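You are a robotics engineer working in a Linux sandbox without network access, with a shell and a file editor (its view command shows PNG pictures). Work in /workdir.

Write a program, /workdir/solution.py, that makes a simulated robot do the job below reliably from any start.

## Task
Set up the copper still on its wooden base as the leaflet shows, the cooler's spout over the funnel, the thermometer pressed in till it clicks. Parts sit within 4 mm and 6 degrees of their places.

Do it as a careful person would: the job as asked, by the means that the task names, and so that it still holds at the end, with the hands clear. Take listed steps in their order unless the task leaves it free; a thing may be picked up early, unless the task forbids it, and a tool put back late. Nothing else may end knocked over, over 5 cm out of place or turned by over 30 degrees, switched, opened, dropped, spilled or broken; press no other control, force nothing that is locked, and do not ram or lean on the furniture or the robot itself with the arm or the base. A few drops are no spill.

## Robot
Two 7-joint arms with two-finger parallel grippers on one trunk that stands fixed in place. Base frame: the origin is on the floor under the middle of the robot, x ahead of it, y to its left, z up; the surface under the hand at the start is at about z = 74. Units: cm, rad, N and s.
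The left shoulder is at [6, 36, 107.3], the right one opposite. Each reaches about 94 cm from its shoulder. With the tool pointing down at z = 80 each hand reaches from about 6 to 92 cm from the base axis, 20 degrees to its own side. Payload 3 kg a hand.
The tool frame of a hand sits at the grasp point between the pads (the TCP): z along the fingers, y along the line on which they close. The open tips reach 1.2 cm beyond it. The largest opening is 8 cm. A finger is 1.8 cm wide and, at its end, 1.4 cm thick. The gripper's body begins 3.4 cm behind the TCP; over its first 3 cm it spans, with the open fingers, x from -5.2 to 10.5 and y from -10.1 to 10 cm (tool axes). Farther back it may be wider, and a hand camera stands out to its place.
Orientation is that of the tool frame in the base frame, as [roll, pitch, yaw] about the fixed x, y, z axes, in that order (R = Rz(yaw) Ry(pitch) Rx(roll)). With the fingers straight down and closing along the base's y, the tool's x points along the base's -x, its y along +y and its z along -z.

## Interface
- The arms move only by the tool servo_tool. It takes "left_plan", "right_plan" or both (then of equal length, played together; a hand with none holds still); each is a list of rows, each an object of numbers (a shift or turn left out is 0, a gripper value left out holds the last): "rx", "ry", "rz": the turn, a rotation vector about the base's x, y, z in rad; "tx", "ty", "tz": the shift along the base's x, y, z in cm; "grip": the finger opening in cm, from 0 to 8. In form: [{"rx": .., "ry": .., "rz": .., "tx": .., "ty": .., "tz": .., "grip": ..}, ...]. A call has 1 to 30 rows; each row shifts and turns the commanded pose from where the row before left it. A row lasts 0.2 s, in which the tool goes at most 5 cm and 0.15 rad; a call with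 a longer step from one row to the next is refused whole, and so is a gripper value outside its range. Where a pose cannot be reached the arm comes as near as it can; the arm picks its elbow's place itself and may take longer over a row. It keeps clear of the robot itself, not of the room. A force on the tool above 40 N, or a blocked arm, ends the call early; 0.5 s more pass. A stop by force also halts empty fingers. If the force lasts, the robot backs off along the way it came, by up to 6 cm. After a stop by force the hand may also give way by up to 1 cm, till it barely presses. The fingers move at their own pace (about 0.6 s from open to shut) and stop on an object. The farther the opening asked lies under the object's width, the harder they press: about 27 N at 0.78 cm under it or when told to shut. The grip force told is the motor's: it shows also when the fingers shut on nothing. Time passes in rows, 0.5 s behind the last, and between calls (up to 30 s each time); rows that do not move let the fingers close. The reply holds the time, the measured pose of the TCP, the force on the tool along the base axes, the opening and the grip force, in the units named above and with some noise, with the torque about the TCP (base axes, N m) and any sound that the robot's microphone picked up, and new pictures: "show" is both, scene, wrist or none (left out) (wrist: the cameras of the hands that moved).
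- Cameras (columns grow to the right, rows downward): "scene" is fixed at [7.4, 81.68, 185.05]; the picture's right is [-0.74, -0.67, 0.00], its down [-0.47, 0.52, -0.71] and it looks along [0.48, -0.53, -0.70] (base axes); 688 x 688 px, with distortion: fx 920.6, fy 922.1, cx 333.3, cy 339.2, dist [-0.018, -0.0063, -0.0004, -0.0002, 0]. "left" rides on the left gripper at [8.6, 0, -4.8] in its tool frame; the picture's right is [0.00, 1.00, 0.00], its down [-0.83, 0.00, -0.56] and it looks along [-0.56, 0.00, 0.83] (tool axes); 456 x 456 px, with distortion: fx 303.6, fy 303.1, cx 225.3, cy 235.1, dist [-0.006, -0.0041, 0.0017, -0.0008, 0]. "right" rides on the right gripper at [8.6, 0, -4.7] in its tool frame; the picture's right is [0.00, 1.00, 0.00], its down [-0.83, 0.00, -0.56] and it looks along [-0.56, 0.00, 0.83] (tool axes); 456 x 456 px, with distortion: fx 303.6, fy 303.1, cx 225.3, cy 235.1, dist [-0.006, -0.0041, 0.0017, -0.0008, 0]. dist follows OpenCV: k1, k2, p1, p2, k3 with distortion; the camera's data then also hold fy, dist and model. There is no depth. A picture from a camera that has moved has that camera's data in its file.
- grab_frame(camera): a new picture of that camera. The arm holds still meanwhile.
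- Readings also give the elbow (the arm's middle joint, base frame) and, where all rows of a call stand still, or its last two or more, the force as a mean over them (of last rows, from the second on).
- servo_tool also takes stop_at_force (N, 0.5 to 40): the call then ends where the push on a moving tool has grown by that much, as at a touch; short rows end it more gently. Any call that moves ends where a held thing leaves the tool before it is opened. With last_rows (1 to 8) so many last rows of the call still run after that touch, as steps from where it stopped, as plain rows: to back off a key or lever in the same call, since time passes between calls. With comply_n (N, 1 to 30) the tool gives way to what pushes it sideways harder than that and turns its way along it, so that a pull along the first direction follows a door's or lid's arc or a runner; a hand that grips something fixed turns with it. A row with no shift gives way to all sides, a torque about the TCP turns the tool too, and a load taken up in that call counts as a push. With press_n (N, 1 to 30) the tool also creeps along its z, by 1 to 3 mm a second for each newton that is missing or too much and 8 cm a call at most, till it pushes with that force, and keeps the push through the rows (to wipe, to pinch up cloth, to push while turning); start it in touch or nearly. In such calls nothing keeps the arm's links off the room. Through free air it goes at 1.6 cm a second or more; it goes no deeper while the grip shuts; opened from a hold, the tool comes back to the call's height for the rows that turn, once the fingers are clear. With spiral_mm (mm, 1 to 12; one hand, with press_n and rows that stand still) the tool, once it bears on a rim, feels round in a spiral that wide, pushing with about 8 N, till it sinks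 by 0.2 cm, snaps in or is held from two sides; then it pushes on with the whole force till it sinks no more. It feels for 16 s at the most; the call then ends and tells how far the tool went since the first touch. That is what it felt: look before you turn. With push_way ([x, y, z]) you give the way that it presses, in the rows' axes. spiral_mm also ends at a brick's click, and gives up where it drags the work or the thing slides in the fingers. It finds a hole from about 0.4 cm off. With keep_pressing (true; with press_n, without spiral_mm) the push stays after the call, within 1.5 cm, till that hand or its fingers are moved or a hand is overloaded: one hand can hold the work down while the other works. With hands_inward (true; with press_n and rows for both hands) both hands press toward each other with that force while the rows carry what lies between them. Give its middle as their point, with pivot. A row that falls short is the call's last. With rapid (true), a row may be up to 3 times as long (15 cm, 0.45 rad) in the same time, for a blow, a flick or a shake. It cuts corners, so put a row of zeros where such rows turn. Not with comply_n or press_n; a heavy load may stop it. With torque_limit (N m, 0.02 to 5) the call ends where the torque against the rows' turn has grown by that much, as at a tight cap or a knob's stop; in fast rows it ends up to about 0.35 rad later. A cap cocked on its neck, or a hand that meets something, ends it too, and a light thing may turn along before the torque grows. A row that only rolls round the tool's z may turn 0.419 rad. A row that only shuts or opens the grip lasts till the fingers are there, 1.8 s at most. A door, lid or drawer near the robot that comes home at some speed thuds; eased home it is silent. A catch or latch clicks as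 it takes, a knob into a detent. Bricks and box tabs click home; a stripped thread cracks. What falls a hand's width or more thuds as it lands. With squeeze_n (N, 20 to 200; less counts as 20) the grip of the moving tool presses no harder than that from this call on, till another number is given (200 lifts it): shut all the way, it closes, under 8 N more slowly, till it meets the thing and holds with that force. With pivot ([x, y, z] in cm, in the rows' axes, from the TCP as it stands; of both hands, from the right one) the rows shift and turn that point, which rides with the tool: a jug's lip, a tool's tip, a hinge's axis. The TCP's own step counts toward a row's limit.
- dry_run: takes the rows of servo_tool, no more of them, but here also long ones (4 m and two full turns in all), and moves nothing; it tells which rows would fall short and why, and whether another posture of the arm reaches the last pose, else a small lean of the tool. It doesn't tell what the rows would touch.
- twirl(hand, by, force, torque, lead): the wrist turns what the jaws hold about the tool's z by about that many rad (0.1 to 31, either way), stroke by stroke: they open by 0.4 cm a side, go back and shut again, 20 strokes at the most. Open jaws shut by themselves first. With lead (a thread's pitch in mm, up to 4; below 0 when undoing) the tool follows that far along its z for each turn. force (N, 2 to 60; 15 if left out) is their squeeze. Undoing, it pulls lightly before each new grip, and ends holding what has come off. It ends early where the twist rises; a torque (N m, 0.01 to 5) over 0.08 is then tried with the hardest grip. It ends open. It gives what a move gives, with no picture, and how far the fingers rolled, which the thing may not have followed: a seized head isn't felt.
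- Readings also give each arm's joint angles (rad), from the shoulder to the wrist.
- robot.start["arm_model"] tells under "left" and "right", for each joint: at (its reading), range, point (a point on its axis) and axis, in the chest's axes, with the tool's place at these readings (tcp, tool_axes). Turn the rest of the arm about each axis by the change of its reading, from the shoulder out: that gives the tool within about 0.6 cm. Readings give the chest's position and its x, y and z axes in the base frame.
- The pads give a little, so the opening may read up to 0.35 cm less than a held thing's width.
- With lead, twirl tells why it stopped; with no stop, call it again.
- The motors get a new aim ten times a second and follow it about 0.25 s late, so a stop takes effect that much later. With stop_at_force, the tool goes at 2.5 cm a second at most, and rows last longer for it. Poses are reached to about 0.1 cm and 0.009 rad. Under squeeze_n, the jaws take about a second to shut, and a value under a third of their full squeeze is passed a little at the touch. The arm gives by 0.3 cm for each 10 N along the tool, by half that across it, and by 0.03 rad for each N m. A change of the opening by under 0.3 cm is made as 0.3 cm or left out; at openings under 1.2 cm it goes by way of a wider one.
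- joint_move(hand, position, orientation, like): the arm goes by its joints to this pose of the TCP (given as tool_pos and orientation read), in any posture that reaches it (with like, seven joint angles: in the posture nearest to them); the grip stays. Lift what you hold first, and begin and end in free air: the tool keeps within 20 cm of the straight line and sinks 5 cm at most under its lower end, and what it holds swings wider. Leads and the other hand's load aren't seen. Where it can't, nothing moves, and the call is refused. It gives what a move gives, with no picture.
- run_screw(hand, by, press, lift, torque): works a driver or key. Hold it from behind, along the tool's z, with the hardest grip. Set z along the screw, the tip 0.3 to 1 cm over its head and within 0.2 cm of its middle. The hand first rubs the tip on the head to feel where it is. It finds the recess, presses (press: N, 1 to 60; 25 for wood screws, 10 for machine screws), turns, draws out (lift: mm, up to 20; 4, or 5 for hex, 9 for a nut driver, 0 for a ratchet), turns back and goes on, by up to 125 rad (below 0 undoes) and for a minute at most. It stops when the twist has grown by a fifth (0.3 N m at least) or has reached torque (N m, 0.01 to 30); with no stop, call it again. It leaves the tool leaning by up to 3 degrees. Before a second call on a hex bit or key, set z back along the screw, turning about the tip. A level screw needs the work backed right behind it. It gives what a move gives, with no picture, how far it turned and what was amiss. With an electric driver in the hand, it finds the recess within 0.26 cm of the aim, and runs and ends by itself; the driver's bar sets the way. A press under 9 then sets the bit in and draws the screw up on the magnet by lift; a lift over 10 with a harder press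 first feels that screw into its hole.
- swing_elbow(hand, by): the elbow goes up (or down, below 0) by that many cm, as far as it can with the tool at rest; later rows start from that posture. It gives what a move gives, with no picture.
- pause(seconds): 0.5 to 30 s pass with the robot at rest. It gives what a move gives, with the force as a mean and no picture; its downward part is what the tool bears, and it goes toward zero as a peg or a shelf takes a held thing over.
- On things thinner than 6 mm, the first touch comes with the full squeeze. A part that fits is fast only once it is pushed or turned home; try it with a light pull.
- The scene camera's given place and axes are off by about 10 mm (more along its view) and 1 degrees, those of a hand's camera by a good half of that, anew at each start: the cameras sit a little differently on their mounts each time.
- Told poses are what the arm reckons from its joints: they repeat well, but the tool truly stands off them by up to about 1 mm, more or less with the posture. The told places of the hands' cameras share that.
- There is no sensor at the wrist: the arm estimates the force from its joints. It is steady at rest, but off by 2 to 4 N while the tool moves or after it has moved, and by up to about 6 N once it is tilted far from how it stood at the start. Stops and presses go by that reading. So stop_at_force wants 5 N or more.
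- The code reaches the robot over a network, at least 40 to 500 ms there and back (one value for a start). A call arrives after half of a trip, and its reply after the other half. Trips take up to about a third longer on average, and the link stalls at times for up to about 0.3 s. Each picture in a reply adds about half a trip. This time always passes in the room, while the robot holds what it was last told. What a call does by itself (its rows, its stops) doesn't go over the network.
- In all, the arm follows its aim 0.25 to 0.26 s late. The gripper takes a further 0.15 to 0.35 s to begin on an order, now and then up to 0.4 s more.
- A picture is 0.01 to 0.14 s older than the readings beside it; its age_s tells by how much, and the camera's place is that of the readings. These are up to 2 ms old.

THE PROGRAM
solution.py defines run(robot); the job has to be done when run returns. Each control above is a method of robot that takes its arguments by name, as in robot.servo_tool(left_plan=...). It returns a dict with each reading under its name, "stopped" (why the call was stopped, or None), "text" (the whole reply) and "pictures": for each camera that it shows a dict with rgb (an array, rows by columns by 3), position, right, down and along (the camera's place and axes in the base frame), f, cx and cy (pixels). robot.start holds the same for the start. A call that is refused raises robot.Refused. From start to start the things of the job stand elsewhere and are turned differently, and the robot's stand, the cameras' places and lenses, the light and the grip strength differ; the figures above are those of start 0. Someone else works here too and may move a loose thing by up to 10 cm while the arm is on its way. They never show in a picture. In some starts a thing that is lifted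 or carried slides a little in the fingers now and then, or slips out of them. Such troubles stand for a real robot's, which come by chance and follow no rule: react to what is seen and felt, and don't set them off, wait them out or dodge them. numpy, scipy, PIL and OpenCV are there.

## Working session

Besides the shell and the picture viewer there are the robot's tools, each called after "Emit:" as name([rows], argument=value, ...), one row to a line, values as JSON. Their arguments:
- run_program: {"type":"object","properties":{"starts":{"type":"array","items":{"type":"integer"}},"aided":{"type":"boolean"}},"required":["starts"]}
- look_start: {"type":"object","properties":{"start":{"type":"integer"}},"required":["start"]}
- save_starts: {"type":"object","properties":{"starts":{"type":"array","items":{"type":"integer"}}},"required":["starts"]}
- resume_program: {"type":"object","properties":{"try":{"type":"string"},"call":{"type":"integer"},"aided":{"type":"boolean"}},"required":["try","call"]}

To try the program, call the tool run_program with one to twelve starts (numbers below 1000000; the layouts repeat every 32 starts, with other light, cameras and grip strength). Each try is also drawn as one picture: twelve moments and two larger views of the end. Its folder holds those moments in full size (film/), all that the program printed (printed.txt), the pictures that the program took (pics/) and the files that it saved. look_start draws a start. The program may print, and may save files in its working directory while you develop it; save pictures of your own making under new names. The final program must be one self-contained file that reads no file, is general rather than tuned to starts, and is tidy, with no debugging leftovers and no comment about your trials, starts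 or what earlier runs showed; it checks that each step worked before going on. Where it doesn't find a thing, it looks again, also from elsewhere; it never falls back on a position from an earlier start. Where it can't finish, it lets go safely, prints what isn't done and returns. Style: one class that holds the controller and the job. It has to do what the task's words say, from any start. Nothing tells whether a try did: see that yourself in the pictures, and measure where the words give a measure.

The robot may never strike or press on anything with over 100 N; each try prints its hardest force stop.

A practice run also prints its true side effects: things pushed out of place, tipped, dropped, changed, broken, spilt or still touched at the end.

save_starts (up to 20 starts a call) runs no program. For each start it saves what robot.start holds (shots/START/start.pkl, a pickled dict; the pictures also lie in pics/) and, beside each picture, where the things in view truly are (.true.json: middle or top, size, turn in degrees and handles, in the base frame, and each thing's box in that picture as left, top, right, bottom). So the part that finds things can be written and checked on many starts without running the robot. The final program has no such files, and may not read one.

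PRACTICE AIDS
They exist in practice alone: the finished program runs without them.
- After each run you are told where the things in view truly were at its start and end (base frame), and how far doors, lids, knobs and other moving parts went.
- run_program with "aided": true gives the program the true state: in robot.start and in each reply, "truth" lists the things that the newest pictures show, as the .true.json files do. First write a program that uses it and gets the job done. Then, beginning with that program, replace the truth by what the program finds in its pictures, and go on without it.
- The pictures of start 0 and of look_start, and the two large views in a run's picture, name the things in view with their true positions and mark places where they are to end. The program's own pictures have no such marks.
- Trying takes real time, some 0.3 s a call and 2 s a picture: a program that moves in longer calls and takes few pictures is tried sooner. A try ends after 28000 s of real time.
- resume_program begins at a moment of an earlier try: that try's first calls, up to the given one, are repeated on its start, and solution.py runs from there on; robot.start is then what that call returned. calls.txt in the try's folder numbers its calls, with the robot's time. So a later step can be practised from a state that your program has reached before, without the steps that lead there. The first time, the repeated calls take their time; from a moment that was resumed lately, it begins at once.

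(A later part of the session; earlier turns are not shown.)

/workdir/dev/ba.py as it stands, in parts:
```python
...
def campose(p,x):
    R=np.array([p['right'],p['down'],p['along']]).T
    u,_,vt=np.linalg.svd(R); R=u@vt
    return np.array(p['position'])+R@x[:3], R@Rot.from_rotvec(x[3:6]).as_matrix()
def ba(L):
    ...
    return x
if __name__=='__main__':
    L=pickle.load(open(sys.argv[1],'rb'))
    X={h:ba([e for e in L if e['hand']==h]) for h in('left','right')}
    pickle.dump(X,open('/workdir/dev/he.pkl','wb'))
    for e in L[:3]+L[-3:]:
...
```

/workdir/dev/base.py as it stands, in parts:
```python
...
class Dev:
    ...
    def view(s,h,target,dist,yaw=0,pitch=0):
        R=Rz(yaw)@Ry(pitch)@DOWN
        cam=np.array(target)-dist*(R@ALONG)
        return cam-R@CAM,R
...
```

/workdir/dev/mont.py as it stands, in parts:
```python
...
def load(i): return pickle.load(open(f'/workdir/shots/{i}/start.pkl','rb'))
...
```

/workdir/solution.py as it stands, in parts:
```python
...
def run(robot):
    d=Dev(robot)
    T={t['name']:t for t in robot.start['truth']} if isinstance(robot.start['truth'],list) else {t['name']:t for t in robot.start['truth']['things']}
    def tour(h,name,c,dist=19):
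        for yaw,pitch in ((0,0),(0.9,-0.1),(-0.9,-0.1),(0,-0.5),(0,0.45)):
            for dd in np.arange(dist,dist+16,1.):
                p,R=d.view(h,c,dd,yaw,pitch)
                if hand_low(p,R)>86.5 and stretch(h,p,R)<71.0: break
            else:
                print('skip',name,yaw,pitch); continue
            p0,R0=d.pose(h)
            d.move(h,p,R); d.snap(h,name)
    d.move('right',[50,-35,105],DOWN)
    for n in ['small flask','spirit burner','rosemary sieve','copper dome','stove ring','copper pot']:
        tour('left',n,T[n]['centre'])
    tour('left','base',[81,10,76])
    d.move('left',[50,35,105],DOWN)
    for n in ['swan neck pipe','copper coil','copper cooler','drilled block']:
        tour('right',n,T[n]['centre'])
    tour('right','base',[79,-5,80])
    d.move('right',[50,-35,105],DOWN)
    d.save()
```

View /workdir/dev/o.png

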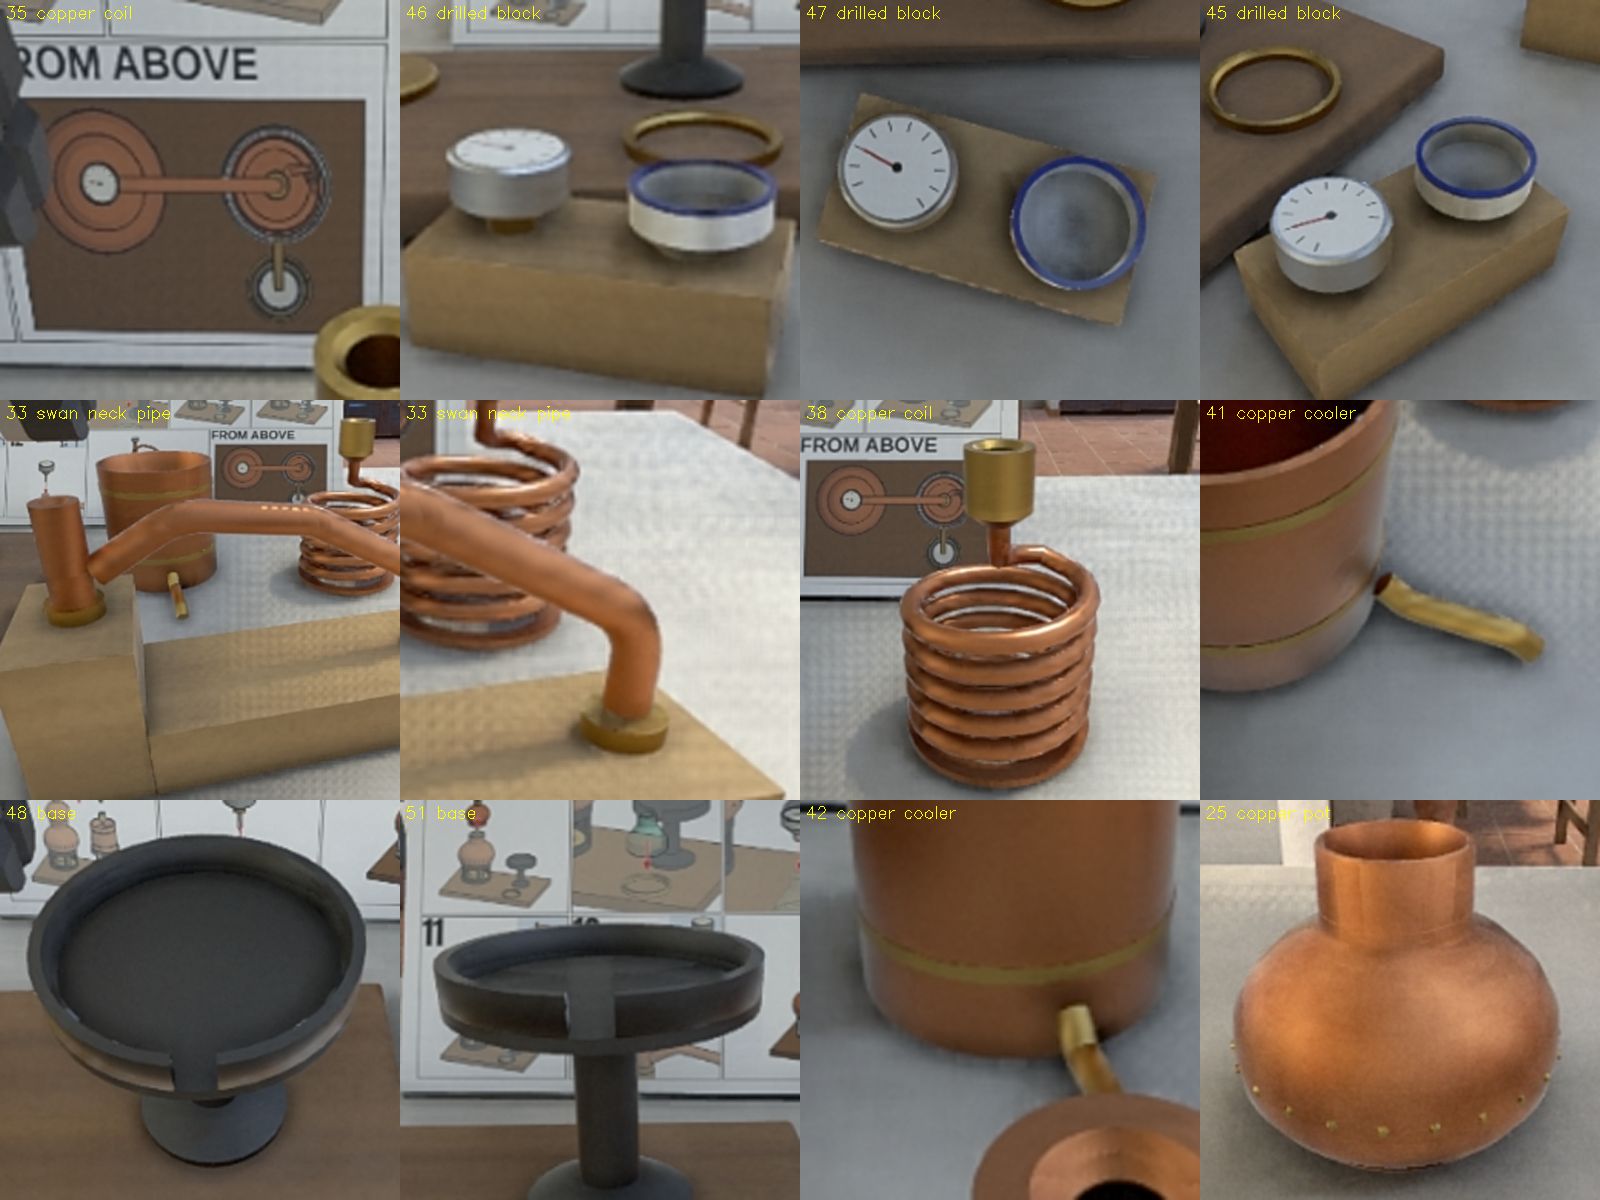

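```bash
cd /workdir; cat > dev/geo.py <<'E'
import numpy as np, cv2
from types import SimpleNamespace as Record
from scipy.spatial.transform import Rotation

def pose(shift=(0, 0, 0), turn=(0, 0, 0)):
    T = np.eye(4)
    T[:3, :3] = cv2.Rodrigues(np.array(turn, float))[0]
    T[:3, 3] = shift
    return T

def inverse(T):
    out = np.eye(4)
    out[:3, :3] = T[:3, :3].T
    out[:3, 3] = -T[:3, :3].T @ T[:3, 3]
    return out

def apply(T, points):
    return points @ T[:3, :3].T + T[:3, 3]

def unit(v):
    return v / (np.linalg.norm(v, axis=-1, keepdims=True) + 1e-12)

def skin(rings, paints, crease=0.6):
    n, m = rings.shape[:2]
    paints = np.array(list(paints.ljust(n - 1, paints[-1])))
    onward = np.roll(rings, -1, axis=1)
    a, b, c, d = rings[:-1], onward[:-1], onward[1:], rings[1:]
    normal = unit(np.cross(c - a, d - b))
    below = np.concatenate([normal[:1], normal]); above = np.concatenate([normal, normal[-1:]])
    if np.allclose(rings[0], rings[-1]):
        below[0], above[-1] = normal[-1], normal[0]
    painted = np.r_[False, paints[1:] != paints[:-1], False]
    side = np.roll(normal, 1, axis=1)
    sharp = (below * above).sum(-1) < np.cos(crease)
    sharp |= painted[:, None]
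    if np.allclose(rings[0], rings[-1]):
        k = n - 1
    else:
        k = n
    flat = lambda *parts: np.concatenate([p.reshape(-1, *p.shape[2:]) for p in parts])
    return dict(faces=flat(np.stack([a, b, c], 2), np.stack([a, c, d], 2)), normals=flat(normal, normal),
                paints=np.tile(np.repeat(paints, m), 2),
                start=flat(rings[:k], a), end=flat(onward[:k], d), side1=flat(below[:k], side), side2=flat(above[:k], normal),
                sharp=flat(sharp[:k], (side * normal).sum(-1) < 0.2))

def lathe(profile, paints, at=(0, 0, 0), sides=None):
    r, z = np.array(profile, float).T
    sides = sides or int(np.clip(8 * round(r.max() + 1.5), 16, 48))
    r = r * (1 + 3.3 / sides ** 2)
    angle = np.arange(sides) * 2 * np.pi / sides
    return skin(np.stack([np.outer(r, np.cos(angle)), np.outer(r, np.sin(angle)), np.outer(z, np.ones(sides))], -1) + at, paints)

def tube(path, radius, paint, up=(0, 1, 0), sides=12):
    path = np.array(path, float)
    step = unit(np.diff(path, axis=0))
    along = unit(np.r_[step[:1], step[1:] + step[:-1], step[-1:]])
    u = unit(np.cross(up, along)); v = np.cross(along, u)
    angle = np.arange(sides)[:, None] * 2 * np.pi / sides
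    return skin(path[:, None] + radius * (1 + 3.3 / sides ** 2) * (u[:, None] * np.cos(angle) + v[:, None] * np.sin(angle)), paint, crease=2)

def box(low, high, paint, turn=0):
    (x0, y0, z0), (x1, y1, z1) = low, high
    ring = np.array([[x0, y0], [x1, y0], [x1, y1], [x0, y1]], float)
    middle = np.tile(ring.mean(0), (4, 1))
    rings = np.array([np.c_[xy, np.full(4, z)] for xy, z in ((middle, z0), (ring, z0), (ring, z1), (middle, z1))])
    return skin(apply(pose(turn=(0, 0, turn)), rings), paint)

def solid(*pieces):
    shape = Record(**{key: np.concatenate([p[key] for p in pieces]) for key in pieces[0]})
    real = np.linalg.norm(np.cross(shape.faces[:, 1] - shape.faces[:, 0], shape.faces[:, 2] - shape.faces[:, 0]), axis=1) > 1e-6
    shape.faces, shape.normals, shape.paints = shape.faces[real], shape.normals[real], shape.paints[real]
    return shape

def project(view, points):
    return points[..., :2] / np.maximum(points[..., 2:], 0.1) * view.focal + view.centre

def spread(sizes, spacing):
    total = np.cumsum(sizes)
    if not len(total): return np.zeros(0,int), np.zeros(0)
    marks = np.arange(spacing / 2, total[-1], spacing)
    index = np.searchsorted(total, marks)
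    return index, 1 - (total[index] - marks) / sizes[index]

def unhidden(points, bodies):
    """points and bodies in the camera frame."""
    clear = np.ones(len(points), bool)
    if not len(points): return clear
    rays = points[:, :2] / points[:, 2:]
    for shape, T in bodies:
        eye = inverse(T)[:3, 3]
        faces = apply(T, shape.faces[((eye - shape.faces[:, 0]) * shape.normals).sum(1) > 1e-3])
        flat = faces[..., :2] / np.maximum(faces[..., 2:], 1e-3)
        faces = faces[(flat.max(1) > rays.min(0)).all(1) & (flat.min(1) < rays.max(0)).all(1) & (faces[..., 2].max(1) > 0)]
        if len(faces):
            dual = np.cross(faces[:, [1, 2, 0]], faces[:, [2, 0, 1]])
            dual /= (dual[:, 0] * faces[:, 0]).sum(1)[:, None, None] + 1e-12
            u, v, w = (dual[:, k].astype(np.float32) @ points.T.astype(np.float32) for k in range(3))
            clear &= ~((u > 0) & (v > 0) & (w > 0) & (u + v + w > 1 + 0.15 / points[:, 2])).any(0)
    return clear

def outline(view, shape, T, others=(), spacing=4.0):
    """T: part in camera frame"""
    eye = inverse(T)[:3, 3] - shape.start
    front1, front2 = (eye * shape.side1).sum(1) > 0, (eye * shape.side2).sum(1) > 0
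    drawn = np.flatnonzero((front1 != front2) | (shape.sharp & front1))
    a, b = apply(T, shape.start[drawn]), apply(T, shape.end[drawn])
    length = np.linalg.norm(project(view, b) - project(view, a), axis=1) * (np.minimum(a[:, 2], b[:, 2]) > 1.5)
    index, share = spread(length, spacing)
    drawn = drawn[index]
    points = a[index] + share[:, None] * (b - a)[index]
    pixel = project(view, points)
    keep = np.flatnonzero(((pixel > 4) & (pixel < view.size - 5)).all(1))
    keep = keep[unhidden(points[keep], [(shape, T), *others])]
    along = unit(project(view, b) - project(view, a))[index][keep]
    return Record(edge=drawn[keep], share=share[keep], points=apply(inverse(T), points[keep]), pixel=pixel[keep],
                  normal=along[:, ::-1] * [1, -1], rim=(front1 != front2)[drawn[keep]])

def make_view(pic):
    K = np.array([[pic['f'], 0, pic['cx']], [0, pic.get('fy', pic['f']), pic['cy']], [0, 0, 1]])
    rgb = cv2.undistort(np.ascontiguousarray(pic['rgb']), K, np.array(pic.get('dist', [0] * 5), float))
    T = np.eye(4)
    T[:3, :3] = Rotation.from_matrix(np.array([pic['right'], pic['down'], pic['along']]).T).as_matrix()
    T[:3, 3] = pic['position']
    lab = cv2.cvtColor(rgb.astype(np.float32) / 255, cv2.COLOR_RGB2Lab)
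    lab = cv2.GaussianBlur(lab * np.float32([1, 1.3, 1.3]), (0, 0), 0.7)
    slope = np.dstack([cv2.Scharr(lab, -1, 1, 0, scale=1 / 32), cv2.Scharr(lab, -1, 0, 1, scale=1 / 32)])
    gx, gy = slope[..., :3], slope[..., 3:]
    tensor = np.dstack([(gx * gx).sum(-1), (gx * gy).sum(-1), (gy * gy).sum(-1)])
    return Record(rgb=rgb, told=T, focal=np.diag(K)[:2], centre=K[:2, 2], size=np.array(rgb.shape[1::-1]), gx=np.ascontiguousarray(gx), gy=np.ascontiguousarray(gy), tensor=tensor)

def sample(image, pixel):
    return cv2.remap(image, pixel.astype(np.float32), None, cv2.INTER_LINEAR)

def match(view, line, reach):
    """Offset along the normal to the best edge, and its strength."""
    if not len(line.pixel): return np.zeros(0), np.zeros(0)
    offsets = np.arange(-reach - 0.5, reach + 0.51, 0.5)
    n = line.normal[:, None]
    across, lengthwise = 0, 0
    for shift in (-1.2, 0, 1.2):
        at = line.pixel[:, None] + offsets[:, None] * n + shift * n[..., ::-1] * [1, -1]
        gx, gy = sample(view.gx, at), sample(view.gy, at)
        across = across + (gx * n[..., :1] + gy * n[..., 1:]) / 3
        lengthwise = lengthwise + (gx * n[..., 1:] - gy * n[..., :1]) / 3
    strength = np.linalg.norm(across, axis=-1)
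    clean = strength - 1.5 * np.linalg.norm(lengthwise, axis=-1)
    before, here, after = strength[:, :-2], strength[:, 1:-1], strength[:, 2:]
    merit = np.maximum(clean[:, 1:-1] - 0.4, 0) * (here >= before) * (here > after)
    merit = merit / (merit + 2.0)
    best = (merit * np.exp(-(offsets[1:-1] / reach) ** 2)).argmax(1)
    pick = lambda a: a[np.arange(len(best)), best]
    bend = pick(before) - 2 * pick(here) + pick(after)
    return offsets[1:-1][best] + 0.25 * (pick(before) - pick(after)) / np.minimum(bend, -1e-6) * (pick(merit) > 0), pick(merit)
E
cat > dev/shapes0.py <<'E'
from geo import *
# parametric shapes for measuring: name -> (params, builder)
def helix(p):
    a=np.linspace(-p['turns']*2*np.pi,0,110)
    path=np.c_[p['hr']*np.cos(a+p['a0']),p['hr']*np.sin(a+p['a0']),p['ztop']+a*p['pitch']/2/np.pi]
    return path
S={}
S['spirit burner']=(dict(r=2.4,h=2.0,r2=.6,h2=2.7,h3=3.2,r3=.35,h4=3.9),
  lambda p:[lathe([(0,0),(p['r'],0),(p['r'],p['h']),(p['r2'],p['h2']),(p['r2'],p['h3']),(p['r3'],p['h3']),(p['r3'],p['h4']),(0,p['h4'])],'bbbbbw',sides=32)])
S['small flask']=(dict(r=2.4,h=1.2,r2=1.0,h2=3.8,h3=4.7,r3=.75),
  lambda p:[lathe([(0,0),(p['r'],0),(p['r'],p['h']),(p['r2'],p['h2']),(p['r2'],p['h3']),(p['r3'],p['h3']),(p['r3'],3),(0,3)],'t',sides=32)])
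S['rosemary sieve']=(dict(r=2.15,h=4.2,r2=2.5,h2=4.4,r3=2.0,h3=4.4,r4=.6,h4=6.6,r5=.45,h5=6.8),
  lambda p:[lathe([(0,0),(p['r'],0),(p['r'],p['h']),(p['r2'],p['h']),(p['r2'],p['h2']),(p['r3'],p['h2']),(p['r4'],p['h3']),(p['r4'],p['h4']),(p['r5'],p['h5']),(0,p['h5'])],'sssssgs',sides=32)])
S['copper dome']=(dict(r0=2.9,z1=1.3,r2=3.45,r3=3.8,r4=3.8,r5=3.3,r6=2.3,z7=6.5,r7=1.1,z8=8.6,r8=.85,r9=.62,z9=8.3),
  lambda p:[lathe([(0,0),(p['r0'],0),(p['r0'],p['z1']),(p['r2'],2.1),(p['r3'],2.9),(p['r4'],3.7),(p['r5'],4.7),(p['r6'],5.7),(p['r7'],p['z7']),(p['r7'],p['z8']),(p['r8'],p['z8']),(p['r9'],p['z9']),(p['r9'],6),(0,6)],'ccccccccbbbk',sides=40)])
S['copper pot']=(dict(r0=3.9,r1=4.9,r2=5.5,r3=5.65,r4=5.3,r5=4.3,z6=7.2,r6=2.55,z7=9.8,r7=2.35),
  lambda p:[lathe([(0,0),(p['r0'],0),(p['r1'],1.2),(p['r2'],2.4),(p['r3'],3.6),(p['r4'],4.9),(p['r5'],6.1),(p['r6'],p['z6']),(p['r6'],p['z7']),(p['r7'],p['z7']),(p['r7'],6),(0,6)],'c',sides=48)])
S['stove ring']=(dict(r=4.65,ri=4.25,z1=1.0,z2=4.9,z3=6.2,rj=4.25,w=.6,a=0.5,rp=4.6,rq=4.3),
  lambda p:[lathe([(p['ri'],0),(p['r'],0),(p['r'],p['z1']),(p['ri'],p['z1']),(p['ri'],0)],'k',sides=48),lathe([(p['rj'],p['z2']),(p['r'],p['z2']),(p['r'],p['z3']),(p['rj'],p['z3']),(p['rj'],p['z2'])],'k',sides=48)]
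    +[box((p['rq'],-p['w'],p['z1']-.2),(p['rp'],p['w'],p['z2']+.2),'k',p['a']+k*np.pi/3) for k in range(6)])
S['copper cooler']=(dict(r=4.0,h=8.5,ri=3.8,b1=1.3,b2=1.6,b3=6.9,b4=7.2,z0=.9,y1=7.9,z1=.6,y2=8.5,z2=.3,rs=.35),
  lambda p:[lathe([(0,0),(p['r'],0),(p['r'],p['b1']),(p['r'],p['b2']),(p['r'],p['b3']),(p['r'],p['b4']),(p['r'],p['h']),(p['ri'],p['h']),(p['ri'],.3),(0,.3)],'ccbcbc',sides=48),
     tube([(0,-3.9,p['z0']),(0,-p['y1'],p['z1']),(0,-p['y2'],p['z2'])],p['rs'],'b',up=(1,0,0))])
S['copper coil']=(dict(hr=2.85,turns=5.5,ztop=6.8,pitch=1.08,a0=0.,tr=.4,rf=3.3,hf=.4,rs=1.15,z0=9.1,z1=11.2,r8=.85,r9=.62,z9=10.9,tr2=.4),
  lambda p:[tube(helix(p),p['tr'],'c',up=(0,0,1),sides=8),lathe([(0,0),(p['rf'],0),(p['rf'],p['hf']),(0,p['hf'])],'c',sides=40),
    lathe([(p['tr2'],7.6),(p['tr2'],p['z0']),(p['rs'],p['z0']),(p['rs'],p['z1']),(p['r8'],p['z1']),(p['r9'],p['z9']),(p['r9'],9.4),(0,9.4)],'cbbbbk',sides=24)])
S['small funnel']=(dict(r=1.8,z1=1.9,z2=2.7,z3=2.9,ri=1.55),
  lambda p:[lathe([(0,0),(.4,0),(.5,1),(p['r'],p['z1']),(p['r'],p['z2']),(p['r'],p['z3']),(p['ri'],p['z3']),(p['ri'],2.0),(0,1.0)],'wwwwuuw',sides=32)])
S['thermometer']=(dict(r=1.7,z1=3.0,z2=4.2,z3=4.4,ri=1.5,rc=.6),
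  lambda p:[lathe([(0,0),(.25,0),(.25,2.1),(p['rc'],2.1),(p['rc'],p['z1']),(p['r'],p['z1']),(p['r'],p['z2']),(p['ri'],p['z3']),(0,p['z3'])],'ssbbsssw',sides=32)])
S['drilled block']=(dict(a=5,b=2.5,h=3.0),lambda p:[box((-p['a'],-p['b'],0),(p['a'],p['b'],p['h']),'o')])
S['pipe holder']=(dict(a=9.8,b=3.2,h=3.0,H=6.6,c=-4.8),lambda p:[box((-p['a'],-p['b'],0),(p['c'],p['b'],p['H']),'o'),box((p['c'],-p['b'],0),(p['a'],p['b'],p['h']),'o')])
S['swan neck pipe']=(dict(xa=-7.5,xb=7.5,rf=1.05,za=5.0,zb=1.4,hf=.4,rp=.8,zt=9.2,rc=.45,rh=.25,zh=8.9,x0=-6.8,z0=6.4,x1=-3.5,z1=8.5,x2=1.5,z2=8.5,x3=7,z3=4.4,z4=3.6,rt=.55),
  lambda p:[lathe([(0,p['za']),(p['rf'],p['za']),(p['rf'],p['za']+p['hf']),(p['rp'],p['za']+p['hf']),(p['rp'],p['zt']),(p['rc'],p['zt']),(p['rh'],p['zh']),(p['rh'],7),(0,7)],'bbbccck',at=(p['xa'],0,0),sides=24),
    lathe([(0,p['zb']),(p['rf'],p['zb']),(p['rf'],p['zb']+p['hf']),(0,p['zb']+p['hf'])],'b',at=(p['xb'],0,0),sides=24),
    tube([(p['x0'],0,p['z0']),(p['x1'],0,p['z1']),(p['x2'],0,p['z2']),(p['x3'],0,p['z3']),(p['xb'],0,p['z4']),(p['xb'],0,p['zb']+.3)],p['rt'],'c')])
S['still base']=(dict(a=15,b=9.5,h=1.8,sx=-7,sy=3.5,sr=4.1,sz=2.2,sr2=3.9,si2=2.65,si=2.5,px=8,py=3.5,pr=2.4,pz=2.1,pz2=2.7,cr=.9,dz=9.0,dr=4.6,dt=10.5,di=4.35,dj=4.1,df=9.4,fy=-4.8,fr=2.9,fi=2.5,fz=2.2),
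  lambda p:[box((-p['a'],-p['b'],0),(p['a'],p['b'],p['h']),'d'),
   lathe([(p['sr'],p['h']),(p['sr'],p['sz']-.15),(p['sr2'],p['sz']),(p['si2'],p['sz']),(p['si'],p['sz']-.15),(p['si'],p['h'])],'b',at=(p['sx'],p['sy'],0),sides=48),
   lathe([(p['fr'],p['h']),(p['fr'],p['fz']),(p['fi'],p['fz']),(p['fi'],p['h'])],'b',at=(p['px'],p['fy'],0),sides=40),
   lathe([(p['pr'],p['h']),(p['pr'],p['pz']),(p['cr'],p['pz2']),(p['cr'],p['dz']),(p['dr'],p['dz']),(p['dr'],p['dt']),(p['di'],p['dt']),(p['dj'],p['df']),(0,p['df'])],'k',at=(p['px'],p['py'],0),sides=48)])
E
cat > dev/shapefit.py <<'E'
import sys,pickle,json,os
from shapes0 import *
from scipy.optimize import least_squares
np.set_printoptions(suppress=True,precision=2,linewidth=160)
L=pickle.load(open('/workdir/runs/005_start3/log.pkl','rb')); X=pickle.load(open('/workdir/dev/he.pkl','rb'))
V=[make_view(e['pic']) for e in L]
for v,e in zip(V,L): v.cam=v.told@pose(X[e['hand']][:3],X[e['hand']][3:]); v.tag=e['tag']
TR={t['name']:t for t in json.load(open('/workdir/shots/3/pics/000_scene.true.json'))['things']}
def truth_pose(n):
    t=TR[n]; T=pose([*t['centre'][:2],t['foot_top_z'][0]],[0,0,np.radians(t['yaw'])])
    if n=='copper cooler': T=T@pose([0,0,0])
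    return T
P=json.load(open('/workdir/dev/params.json')) if os.path.exists('/workdir/dev/params.json') else {}
def params(n): return {**S[n][0],**{k:v for k,v in P.get(n,{}).items() if k in S[n][0]}}
def getpose(n):
    d=P.get(n,{}).get('_pose',[0,0,0]); return truth_pose(n)@pose([d[0],d[1],0],[0,0,d[2]])
FING=solid(box((-1.6,3.4,-5),(1.6,9,1.4),'k'),box((-1.6,-9,-5),(1.6,-3.4,1.4),'k'))
NOM=np.eye(4); NOM[:3,:3]=np.array([[0,1,0],[-.8268,0,-.5625],[-.5625,0,.8268]]).T; NOM[:3,3]=[8.6,0,-4.8]
def occ(v,n):
    o=[(solid(*S[m][1](params(m))),inverse(v.cam)@getpose(m)) for m in S if m!=n]
    return o+[(FING,inverse(v.cam)@v.told@inverse(NOM))]
def views(n,dmax=30):
    out=[]
    for i,v in enumerate(V):
        c=apply(inverse(v.cam),np.array(TR[n]['centre'])); uv=project(v,c)
        if 3<c[2] and np.linalg.norm(c)<dmax and (uv>20).all() and (uv<436).all(): out.append(i)
    return out
def draw(n,ids,cols=5,size=380):
    sh=solid(*S[n][1](params(n))); ims=[]
    for i in ids:
        v=V[i]; l=outline(v,sh,inverse(v.cam)@getpose(n),occ(v,n),2.5)
        lo,hi=l.pixel.min(0),l.pixel.max(0); c=(lo+hi)/2; r=(hi-lo).max()/2+8; s=size/2/r
        M=np.array([[-s,0,size/2+s*c[0]],[0,-s,size/2+s*c[1]]])
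        im=cv2.warpAffine(v.rgb[...,::-1],M,(size,size),flags=cv2.INTER_CUBIC); im=(255*(im/255.)**0.75).astype(np.uint8)
        for q in l.pixel@M[:,:2].T+M[:,2]: cv2.circle(im,(int(q[0]*16),int(q[1]*16)),14,(0,255,0),-1,cv2.LINE_AA,4)
        cv2.putText(im,str(i),(5,18),0,.6,(0,255,255),1); ims.append(im)
    return ims
def sheet(ims,cols=5):
    while len(ims)%cols: ims.append(np.zeros_like(ims[0]))
    cv2.imwrite('/workdir/dev/o.png',np.vstack([np.hstack(ims[i:i+cols]) for i in range(0,len(ims),cols)]))
def fit(n,reaches=(5,4,3,2,2,1.5),fixed=()):
    ids=views(n); O={i:occ(V[i],n) for i in ids}
    keys=[k for k in S[n][0] if k not in fixed]; p0=params(n); x0=np.r_[[p0[k] for k in keys],P.get(n,{}).get('_pose',[0,0,0])]; x=x0.copy()
    sh2={i:np.zeros(2) for i in ids}
    def build(x): return solid(*S[n][1]({**p0,**dict(zip(keys,x))})),truth_pose(n)@pose([x[-3],x[-2],0],[0,0,x[-1]])
    for reach in reaches:
        sh,T=build(x); obs=[]
        for i in ids:
            v=V[i]; l=outline(v,sh,inverse(v.cam)@T,O[i],2.5); l.pixel=l.pixel+sh2[i]; o,w=match(v,l,reach); obs.append((v,l,o,w))
        def res(x):
            sh,T=build(x); out=[]
            for i,(v,l,o,w) in zip(ids,obs):
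                q=sh.start[l.edge]+l.share[:,None]*(sh.end-sh.start)[l.edge]
                out.append(((project(v,apply(inverse(v.cam)@T,q))-l.pixel)*l.normal).sum(1)-o)
            return np.concatenate(out)
        w=np.concatenate([o[3] for o in obs]); r=res(x)
        J=np.array([(res(x+1e-4*e)-r)/1e-4 for e in np.eye(len(x))]).T
        Jv=np.zeros((len(r),2*len(ids)));k=0
        for j,o in enumerate(obs): Jv[k:k+len(o[2]),2*j:2*j+2]=o[1].normal;k+=len(o[2])
        A=np.c_[J,Jv]; d=np.zeros(A.shape[1]); d[len(x):]=np.concatenate([sh2[i] for i in ids]); prior=np.r_[np.full(len(x),30.),np.full(2*len(ids),2.)]
        for it in range(8):
            e=r+A@d; ww=w/(1+(e/(reach*.25))**2)
            d=-np.linalg.solve(A.T@(A*ww[:,None])+np.diag(prior),A.T@(ww*r)+prior*np.r_[x-x0,np.zeros(2*len(ids))])
        x=x+d[:len(x)]; e=r+A@d
        for j,i in enumerate(ids): sh2[i]=d[len(x)+2*j:][:2]
    P[n]={**p0,**dict(zip(keys,map(float,x))),'_pose':list(x[-3:])}
    print(n,len(ids),'views; med',np.median(abs(e[w>.2])).round(2),'shift rms',np.sqrt(np.mean(np.square(list(sh2.values())))).round(2),{k:round(float(v),2) for k,v in zip(keys,x)},x[-3:])
    json.dump(P,open('/workdir/dev/params.json','w'))
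if __name__=='__main__':
    ims=[]
    for n,ids in (('spirit burner',[5,8]),('small flask',[0,3]),('rosemary sieve',[10,13]),('copper dome',[15,18]),('copper pot',[24,25]),('stove ring',[19,22]),('copper cooler',[41,42]),('copper coil',[35,38]),('small funnel',[46]),('thermometer',[46]),('swan neck pipe',[33]),('pipe holder',[33]),('still base',[26,29,48,51]),('drilled block',[45])):
        ims+=draw(n,ids)
    sheet(ims)
E
cd dev; time python3 shapefit.py
```

```text
real	0m3.374s
user	0m3.244s
sys	0m0.797s
```

View /workdir/dev/o.png

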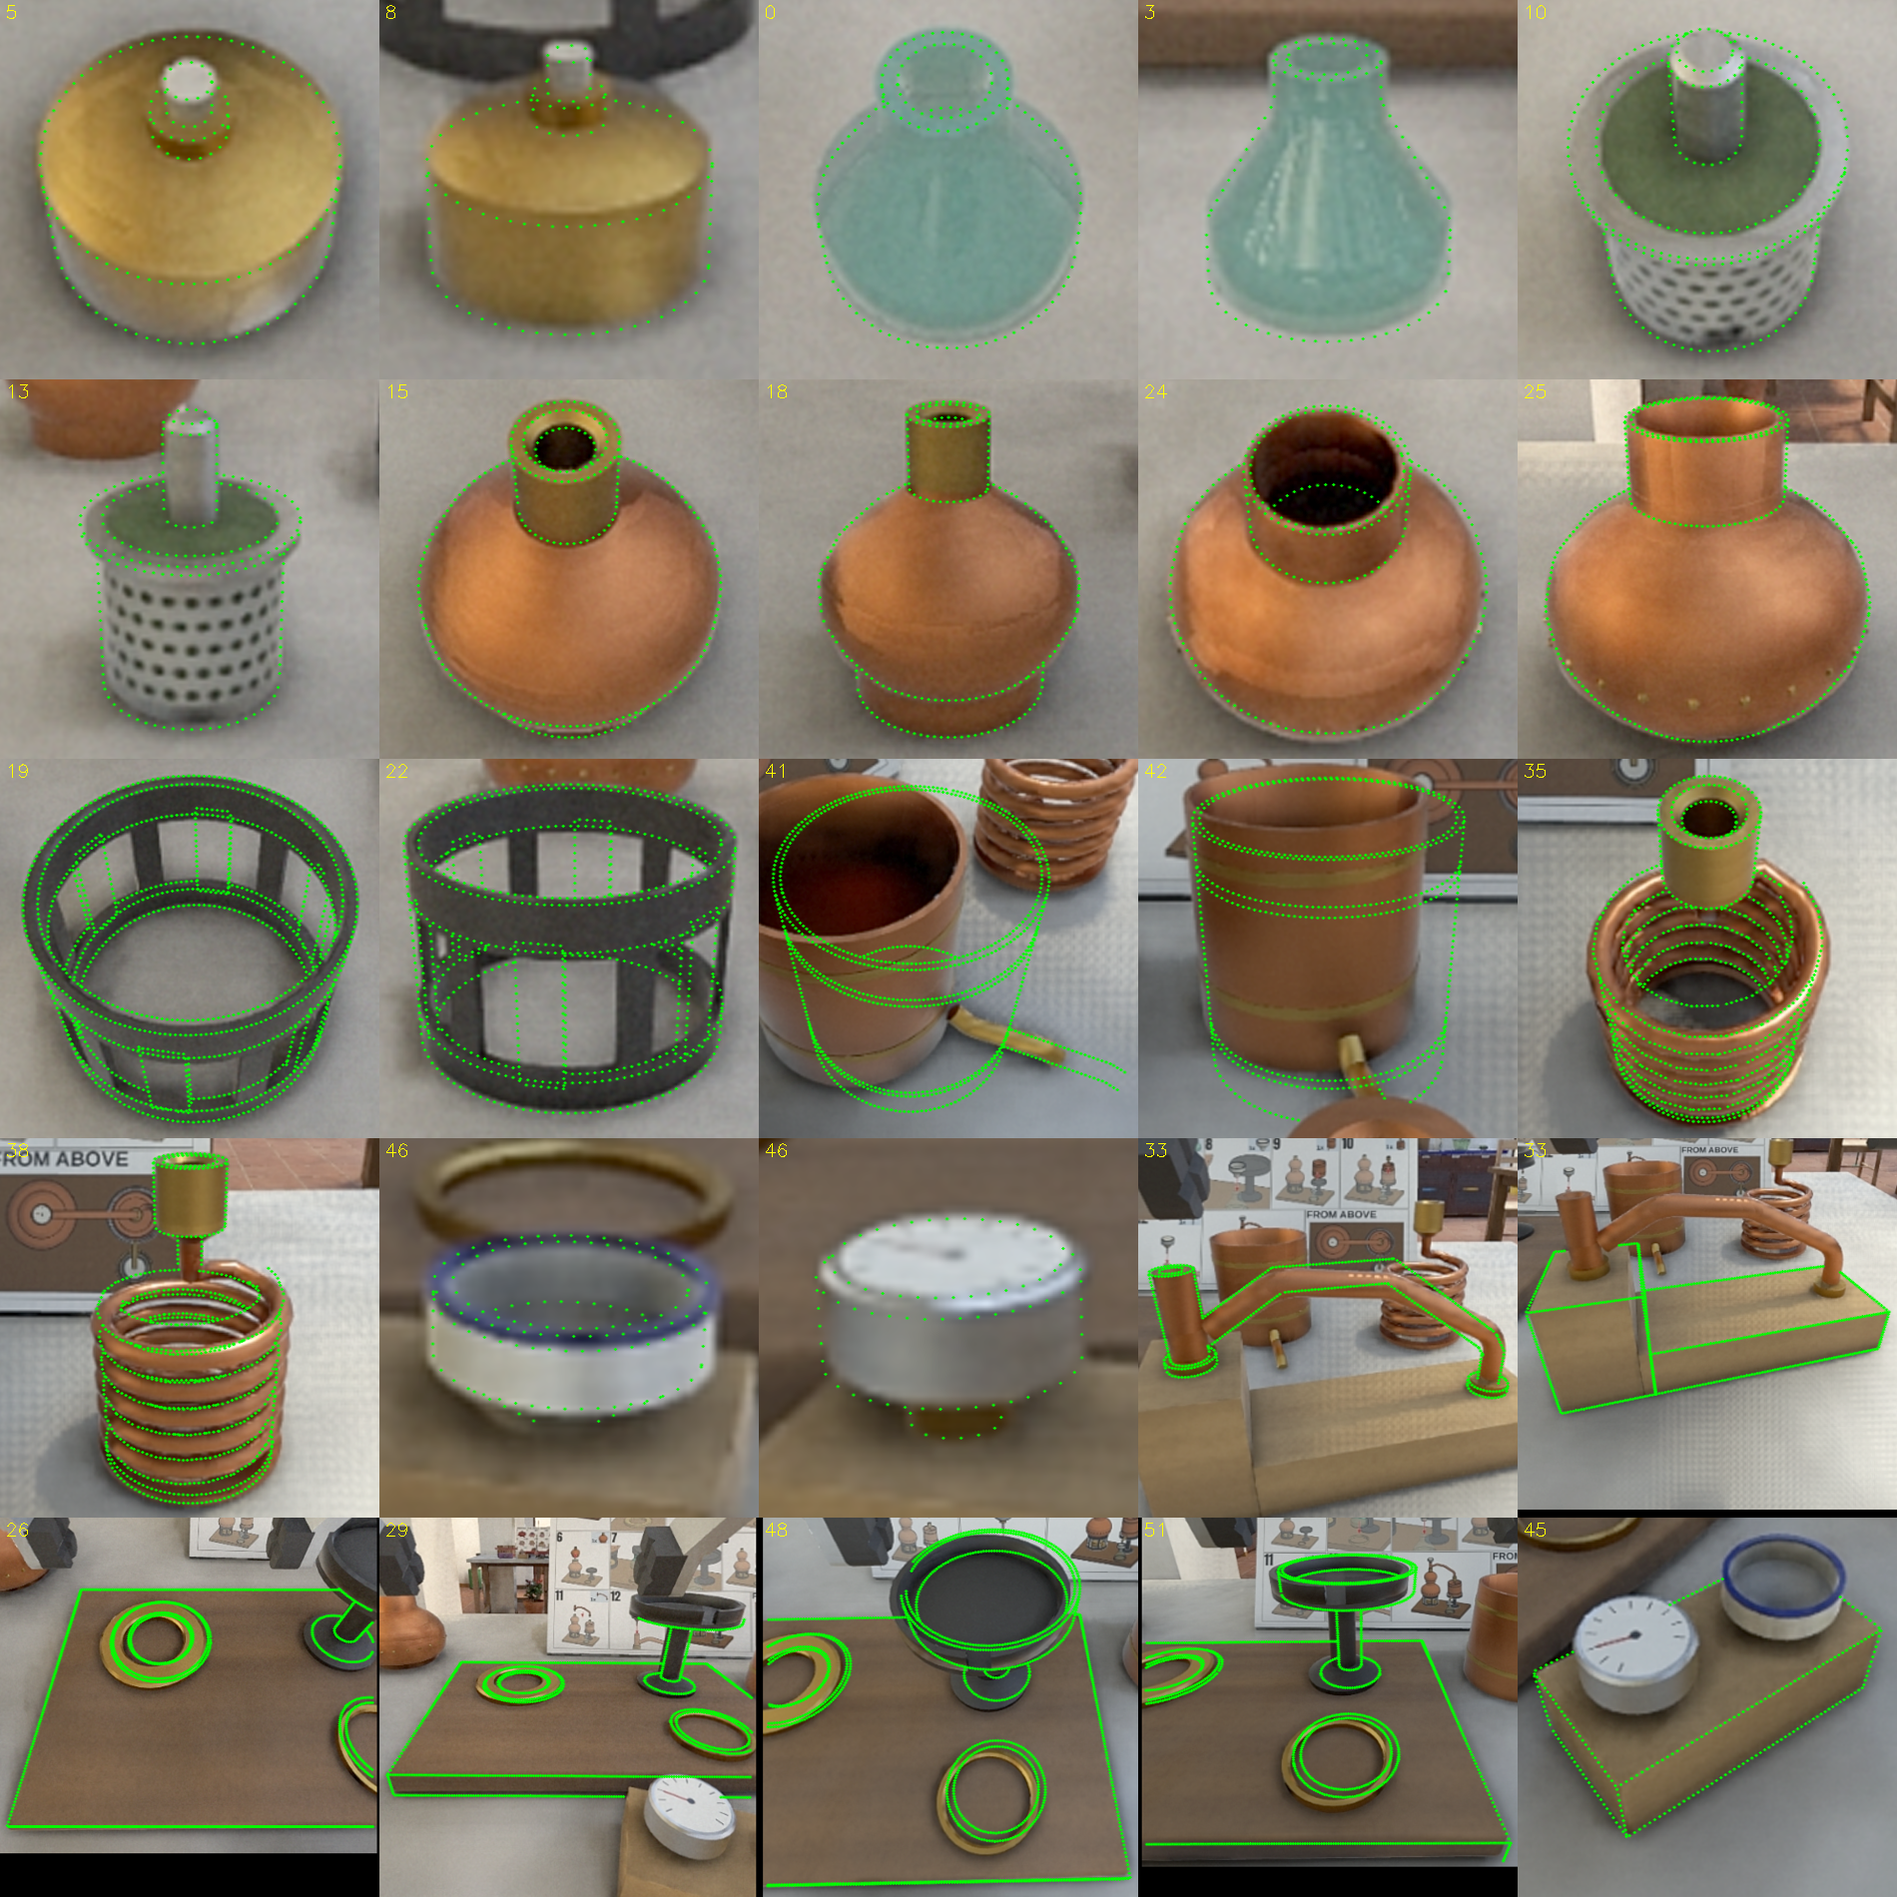

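```bash
cd /workdir/dev; sed -i 's/T=T@pose(\[0,0,0\])/T=T@pose([0,2.35,0])/' shapefit.py; cat > fitall.py <<'E'
from shapefit import *
P['still base']=dict(sx=-7.5,sy=3,px=7.5,py=3,fy=-5.3,sr=4.2,sr2=4.05,pr=2.6)
P['stove ring']=dict(a=0.0)
P['copper coil']=dict(hr=3.05,a0=.3)
P['copper cooler']=dict(b3=7.0,b4=7.4,b1=1.5,b2=1.8)
P['spirit burner']=dict(h=2.2,h2=2.9,h3=3.3)
P['pipe holder']=dict(c=-5.2)
for n in S: fit(n)
ims=[]
for n,ids in (('stove ring',[19,22]),('copper cooler',[41,42]),('copper coil',[35,38]),('small funnel',[45]),('swan neck pipe',[33]),('still base',[26,29,48,51]),('copper pot',[25]),('small flask',[0,3])):
    ims+=draw(n,ids)
sheet(ims)
E
time python3 fitall.py
```

```text
spirit burner 15 views; med 0.23 shift rms 0.79 {'r': 2.4, 'h': 2.11, 'r2': 0.7, 'h2': 2.76, 'h3': 3.28, 'r3': 0.39, 'h4': 3.85} [-0.   -0.02  0.  ]
small flask 10 views; med 0.23 shift rms 0.72 {'r': 2.4, 'h': 1.47, 'r2': 1.1, 'h2': 3.42, 'h3': 4.62, 'r3': 0.75} [-0.01  0.04  0.01]
rosemary sieve 11 views; med 0.14 shift rms 0.49 {'r': 1.97, 'h': 4.38, 'r2': 2.48, 'h2': 4.38, 'r3': 1.97, 'h3': 4.52, 'r4': 0.6, 'h4': 6.68, 'r5': 0.38, 'h5': 6.89} [ 0.05 -0.06  0.  ]
copper dome 6 views; med 0.24 shift rms 0.35 {'r0': 2.88, 'z1': 1.53, 'r2': 3.43, 'r3': 3.75, 'r4': 3.75, 'r5': 3.3, 'r6': 2.15, 'z7': 6.46, 'r7': 1.15, 'z8': 8.64, 'r8': 0.83, 'r9': 0.64, 'z9': 8.42} [-0.   -0.05  0.01]
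copper pot 1 views; med 0.35 shift rms 0.31 {'r0': 3.77, 'r1': 5.04, 'r2': 5.44, 'r3': 5.6, 'r4': 5.22, 'r5': 4.22, 'z6': 7.2, 'r6': 2.46, 'z7': 9.89, 'r7': 2.33} [-0.04  0.01 -0.01]
stove ring 11 views; med 0.24 shift rms 0.41 {'r': 4.66, 'ri': 4.32, 'z1': 1.21, 'z2': 4.62, 'z3': 6.2, 'rj': 4.32, 'w': 0.48, 'a': -0.01, 'rp': 4.63, 'rq': 4.35} [ 0.03 -0.01  0.01]
copper cooler 11 views; med 0.25 shift rms 0.66 {'r': 4.01, 'h': 8.44, 'ri': 3.75, 'b1': 2.03, 'b2': 2.03, 'b3': 7.09, 'b4': 7.09, 'z0': 0.77, 'y1': 7.9, 'z1': 0.69, 'y2': 8.51, 'z2': 0.32, 'rs': 0.38} [0.04 0.1  0.01]
copper coil 6 views; med 0.42 shift rms 0.69 {'hr': 2.91, 'turns': 5.5, 'ztop': 6.71, 'pitch': 1.08, 'a0': 0.25, 'tr': 0.45, 'rf': 3.56, 'hf': 1.07, 'rs': 1.14, 'z0': 8.99, 'z1': 11.14, 'r8': 0.83, 'r9': 0.64, 'z9': 10.91, 'tr2': 0.37} [0.03 0.01 0.02]
small funnel 7 views; med 0.27 shift rms 0.32 {'r': 1.93, 'z1': 1.91, 'z2': 2.82, 'z3': 2.84, 'ri': 1.68} [ 0.05 -0.01  0.  ]
thermometer 10 views; med 0.18 shift rms 0.28 {'r': 1.69, 'z1': 3.1, 'z2': 4.29, 'z3': 4.48, 'ri': 1.49, 'rc': 0.64} [ 0.06  0.03 -0.01]
drilled block 9 views; med 0.18 shift rms 0.34 {'a': 4.98, 'b': 2.48, 'h': 2.98} [ 0.06 -0.01  0.  ]
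pipe holder 5 views; med 0.14 shift rms 0.41 {'a': 9.79, 'b': 3.18, 'h': 2.93, 'H': 6.56, 'c': -5.51} [ 0.08  0.01 -0.  ]
swan neck pipe 5 views; med 0.25 shift rms 0.39 {'xa': -7.47, 'xb': 7.52, 'rf': 1.04, 'za': 5.01, 'zb': 1.38, 'hf': 0.6, 'rp': 0.78, 'zt': 9.21, 'rc': 0.49, 'rh': 0.32, 'zh': 8.92, 'x0': -6.84, 'z0': 6.46, 'x1': -3.48, 'z1': 8.38, 'x2': 1.53, 'z2': 7.8, 'x3': 6.99, 'z3': 4.84, 'z4': 3.77, 'rt': 0.57} [ 0.05 -0.   -0.  ]
still base 9 views; med 0.26 shift rms 0.45 {'a': 14.99, 'b': 9.49, 'h': 1.82, 'sx': -7.49, 'sy': 3.02, 'sr': 4.22, 'sz': 2.47, 'sr2': 4.24, 'si2': 2.47, 'si': 2.48, 'px': 7.55, 'py': 2.99, 'pr': 2.79, 'pz': 2.38, 'pz2': 3.11, 'cr': 0.96, 'dz': 9.09, 'dr': 4.59, 'dt': 10.48, 'di': 4.59, 'dj': 4.06, 'df': 9.42, 'fy': -5.51, 'fr': 2.89, 'fi': 2.45, 'fz': 2.39} [-0.03 -0.01  0.01]
real	0m11.036s
user	0m18.016s
sys	0m0.988s
```

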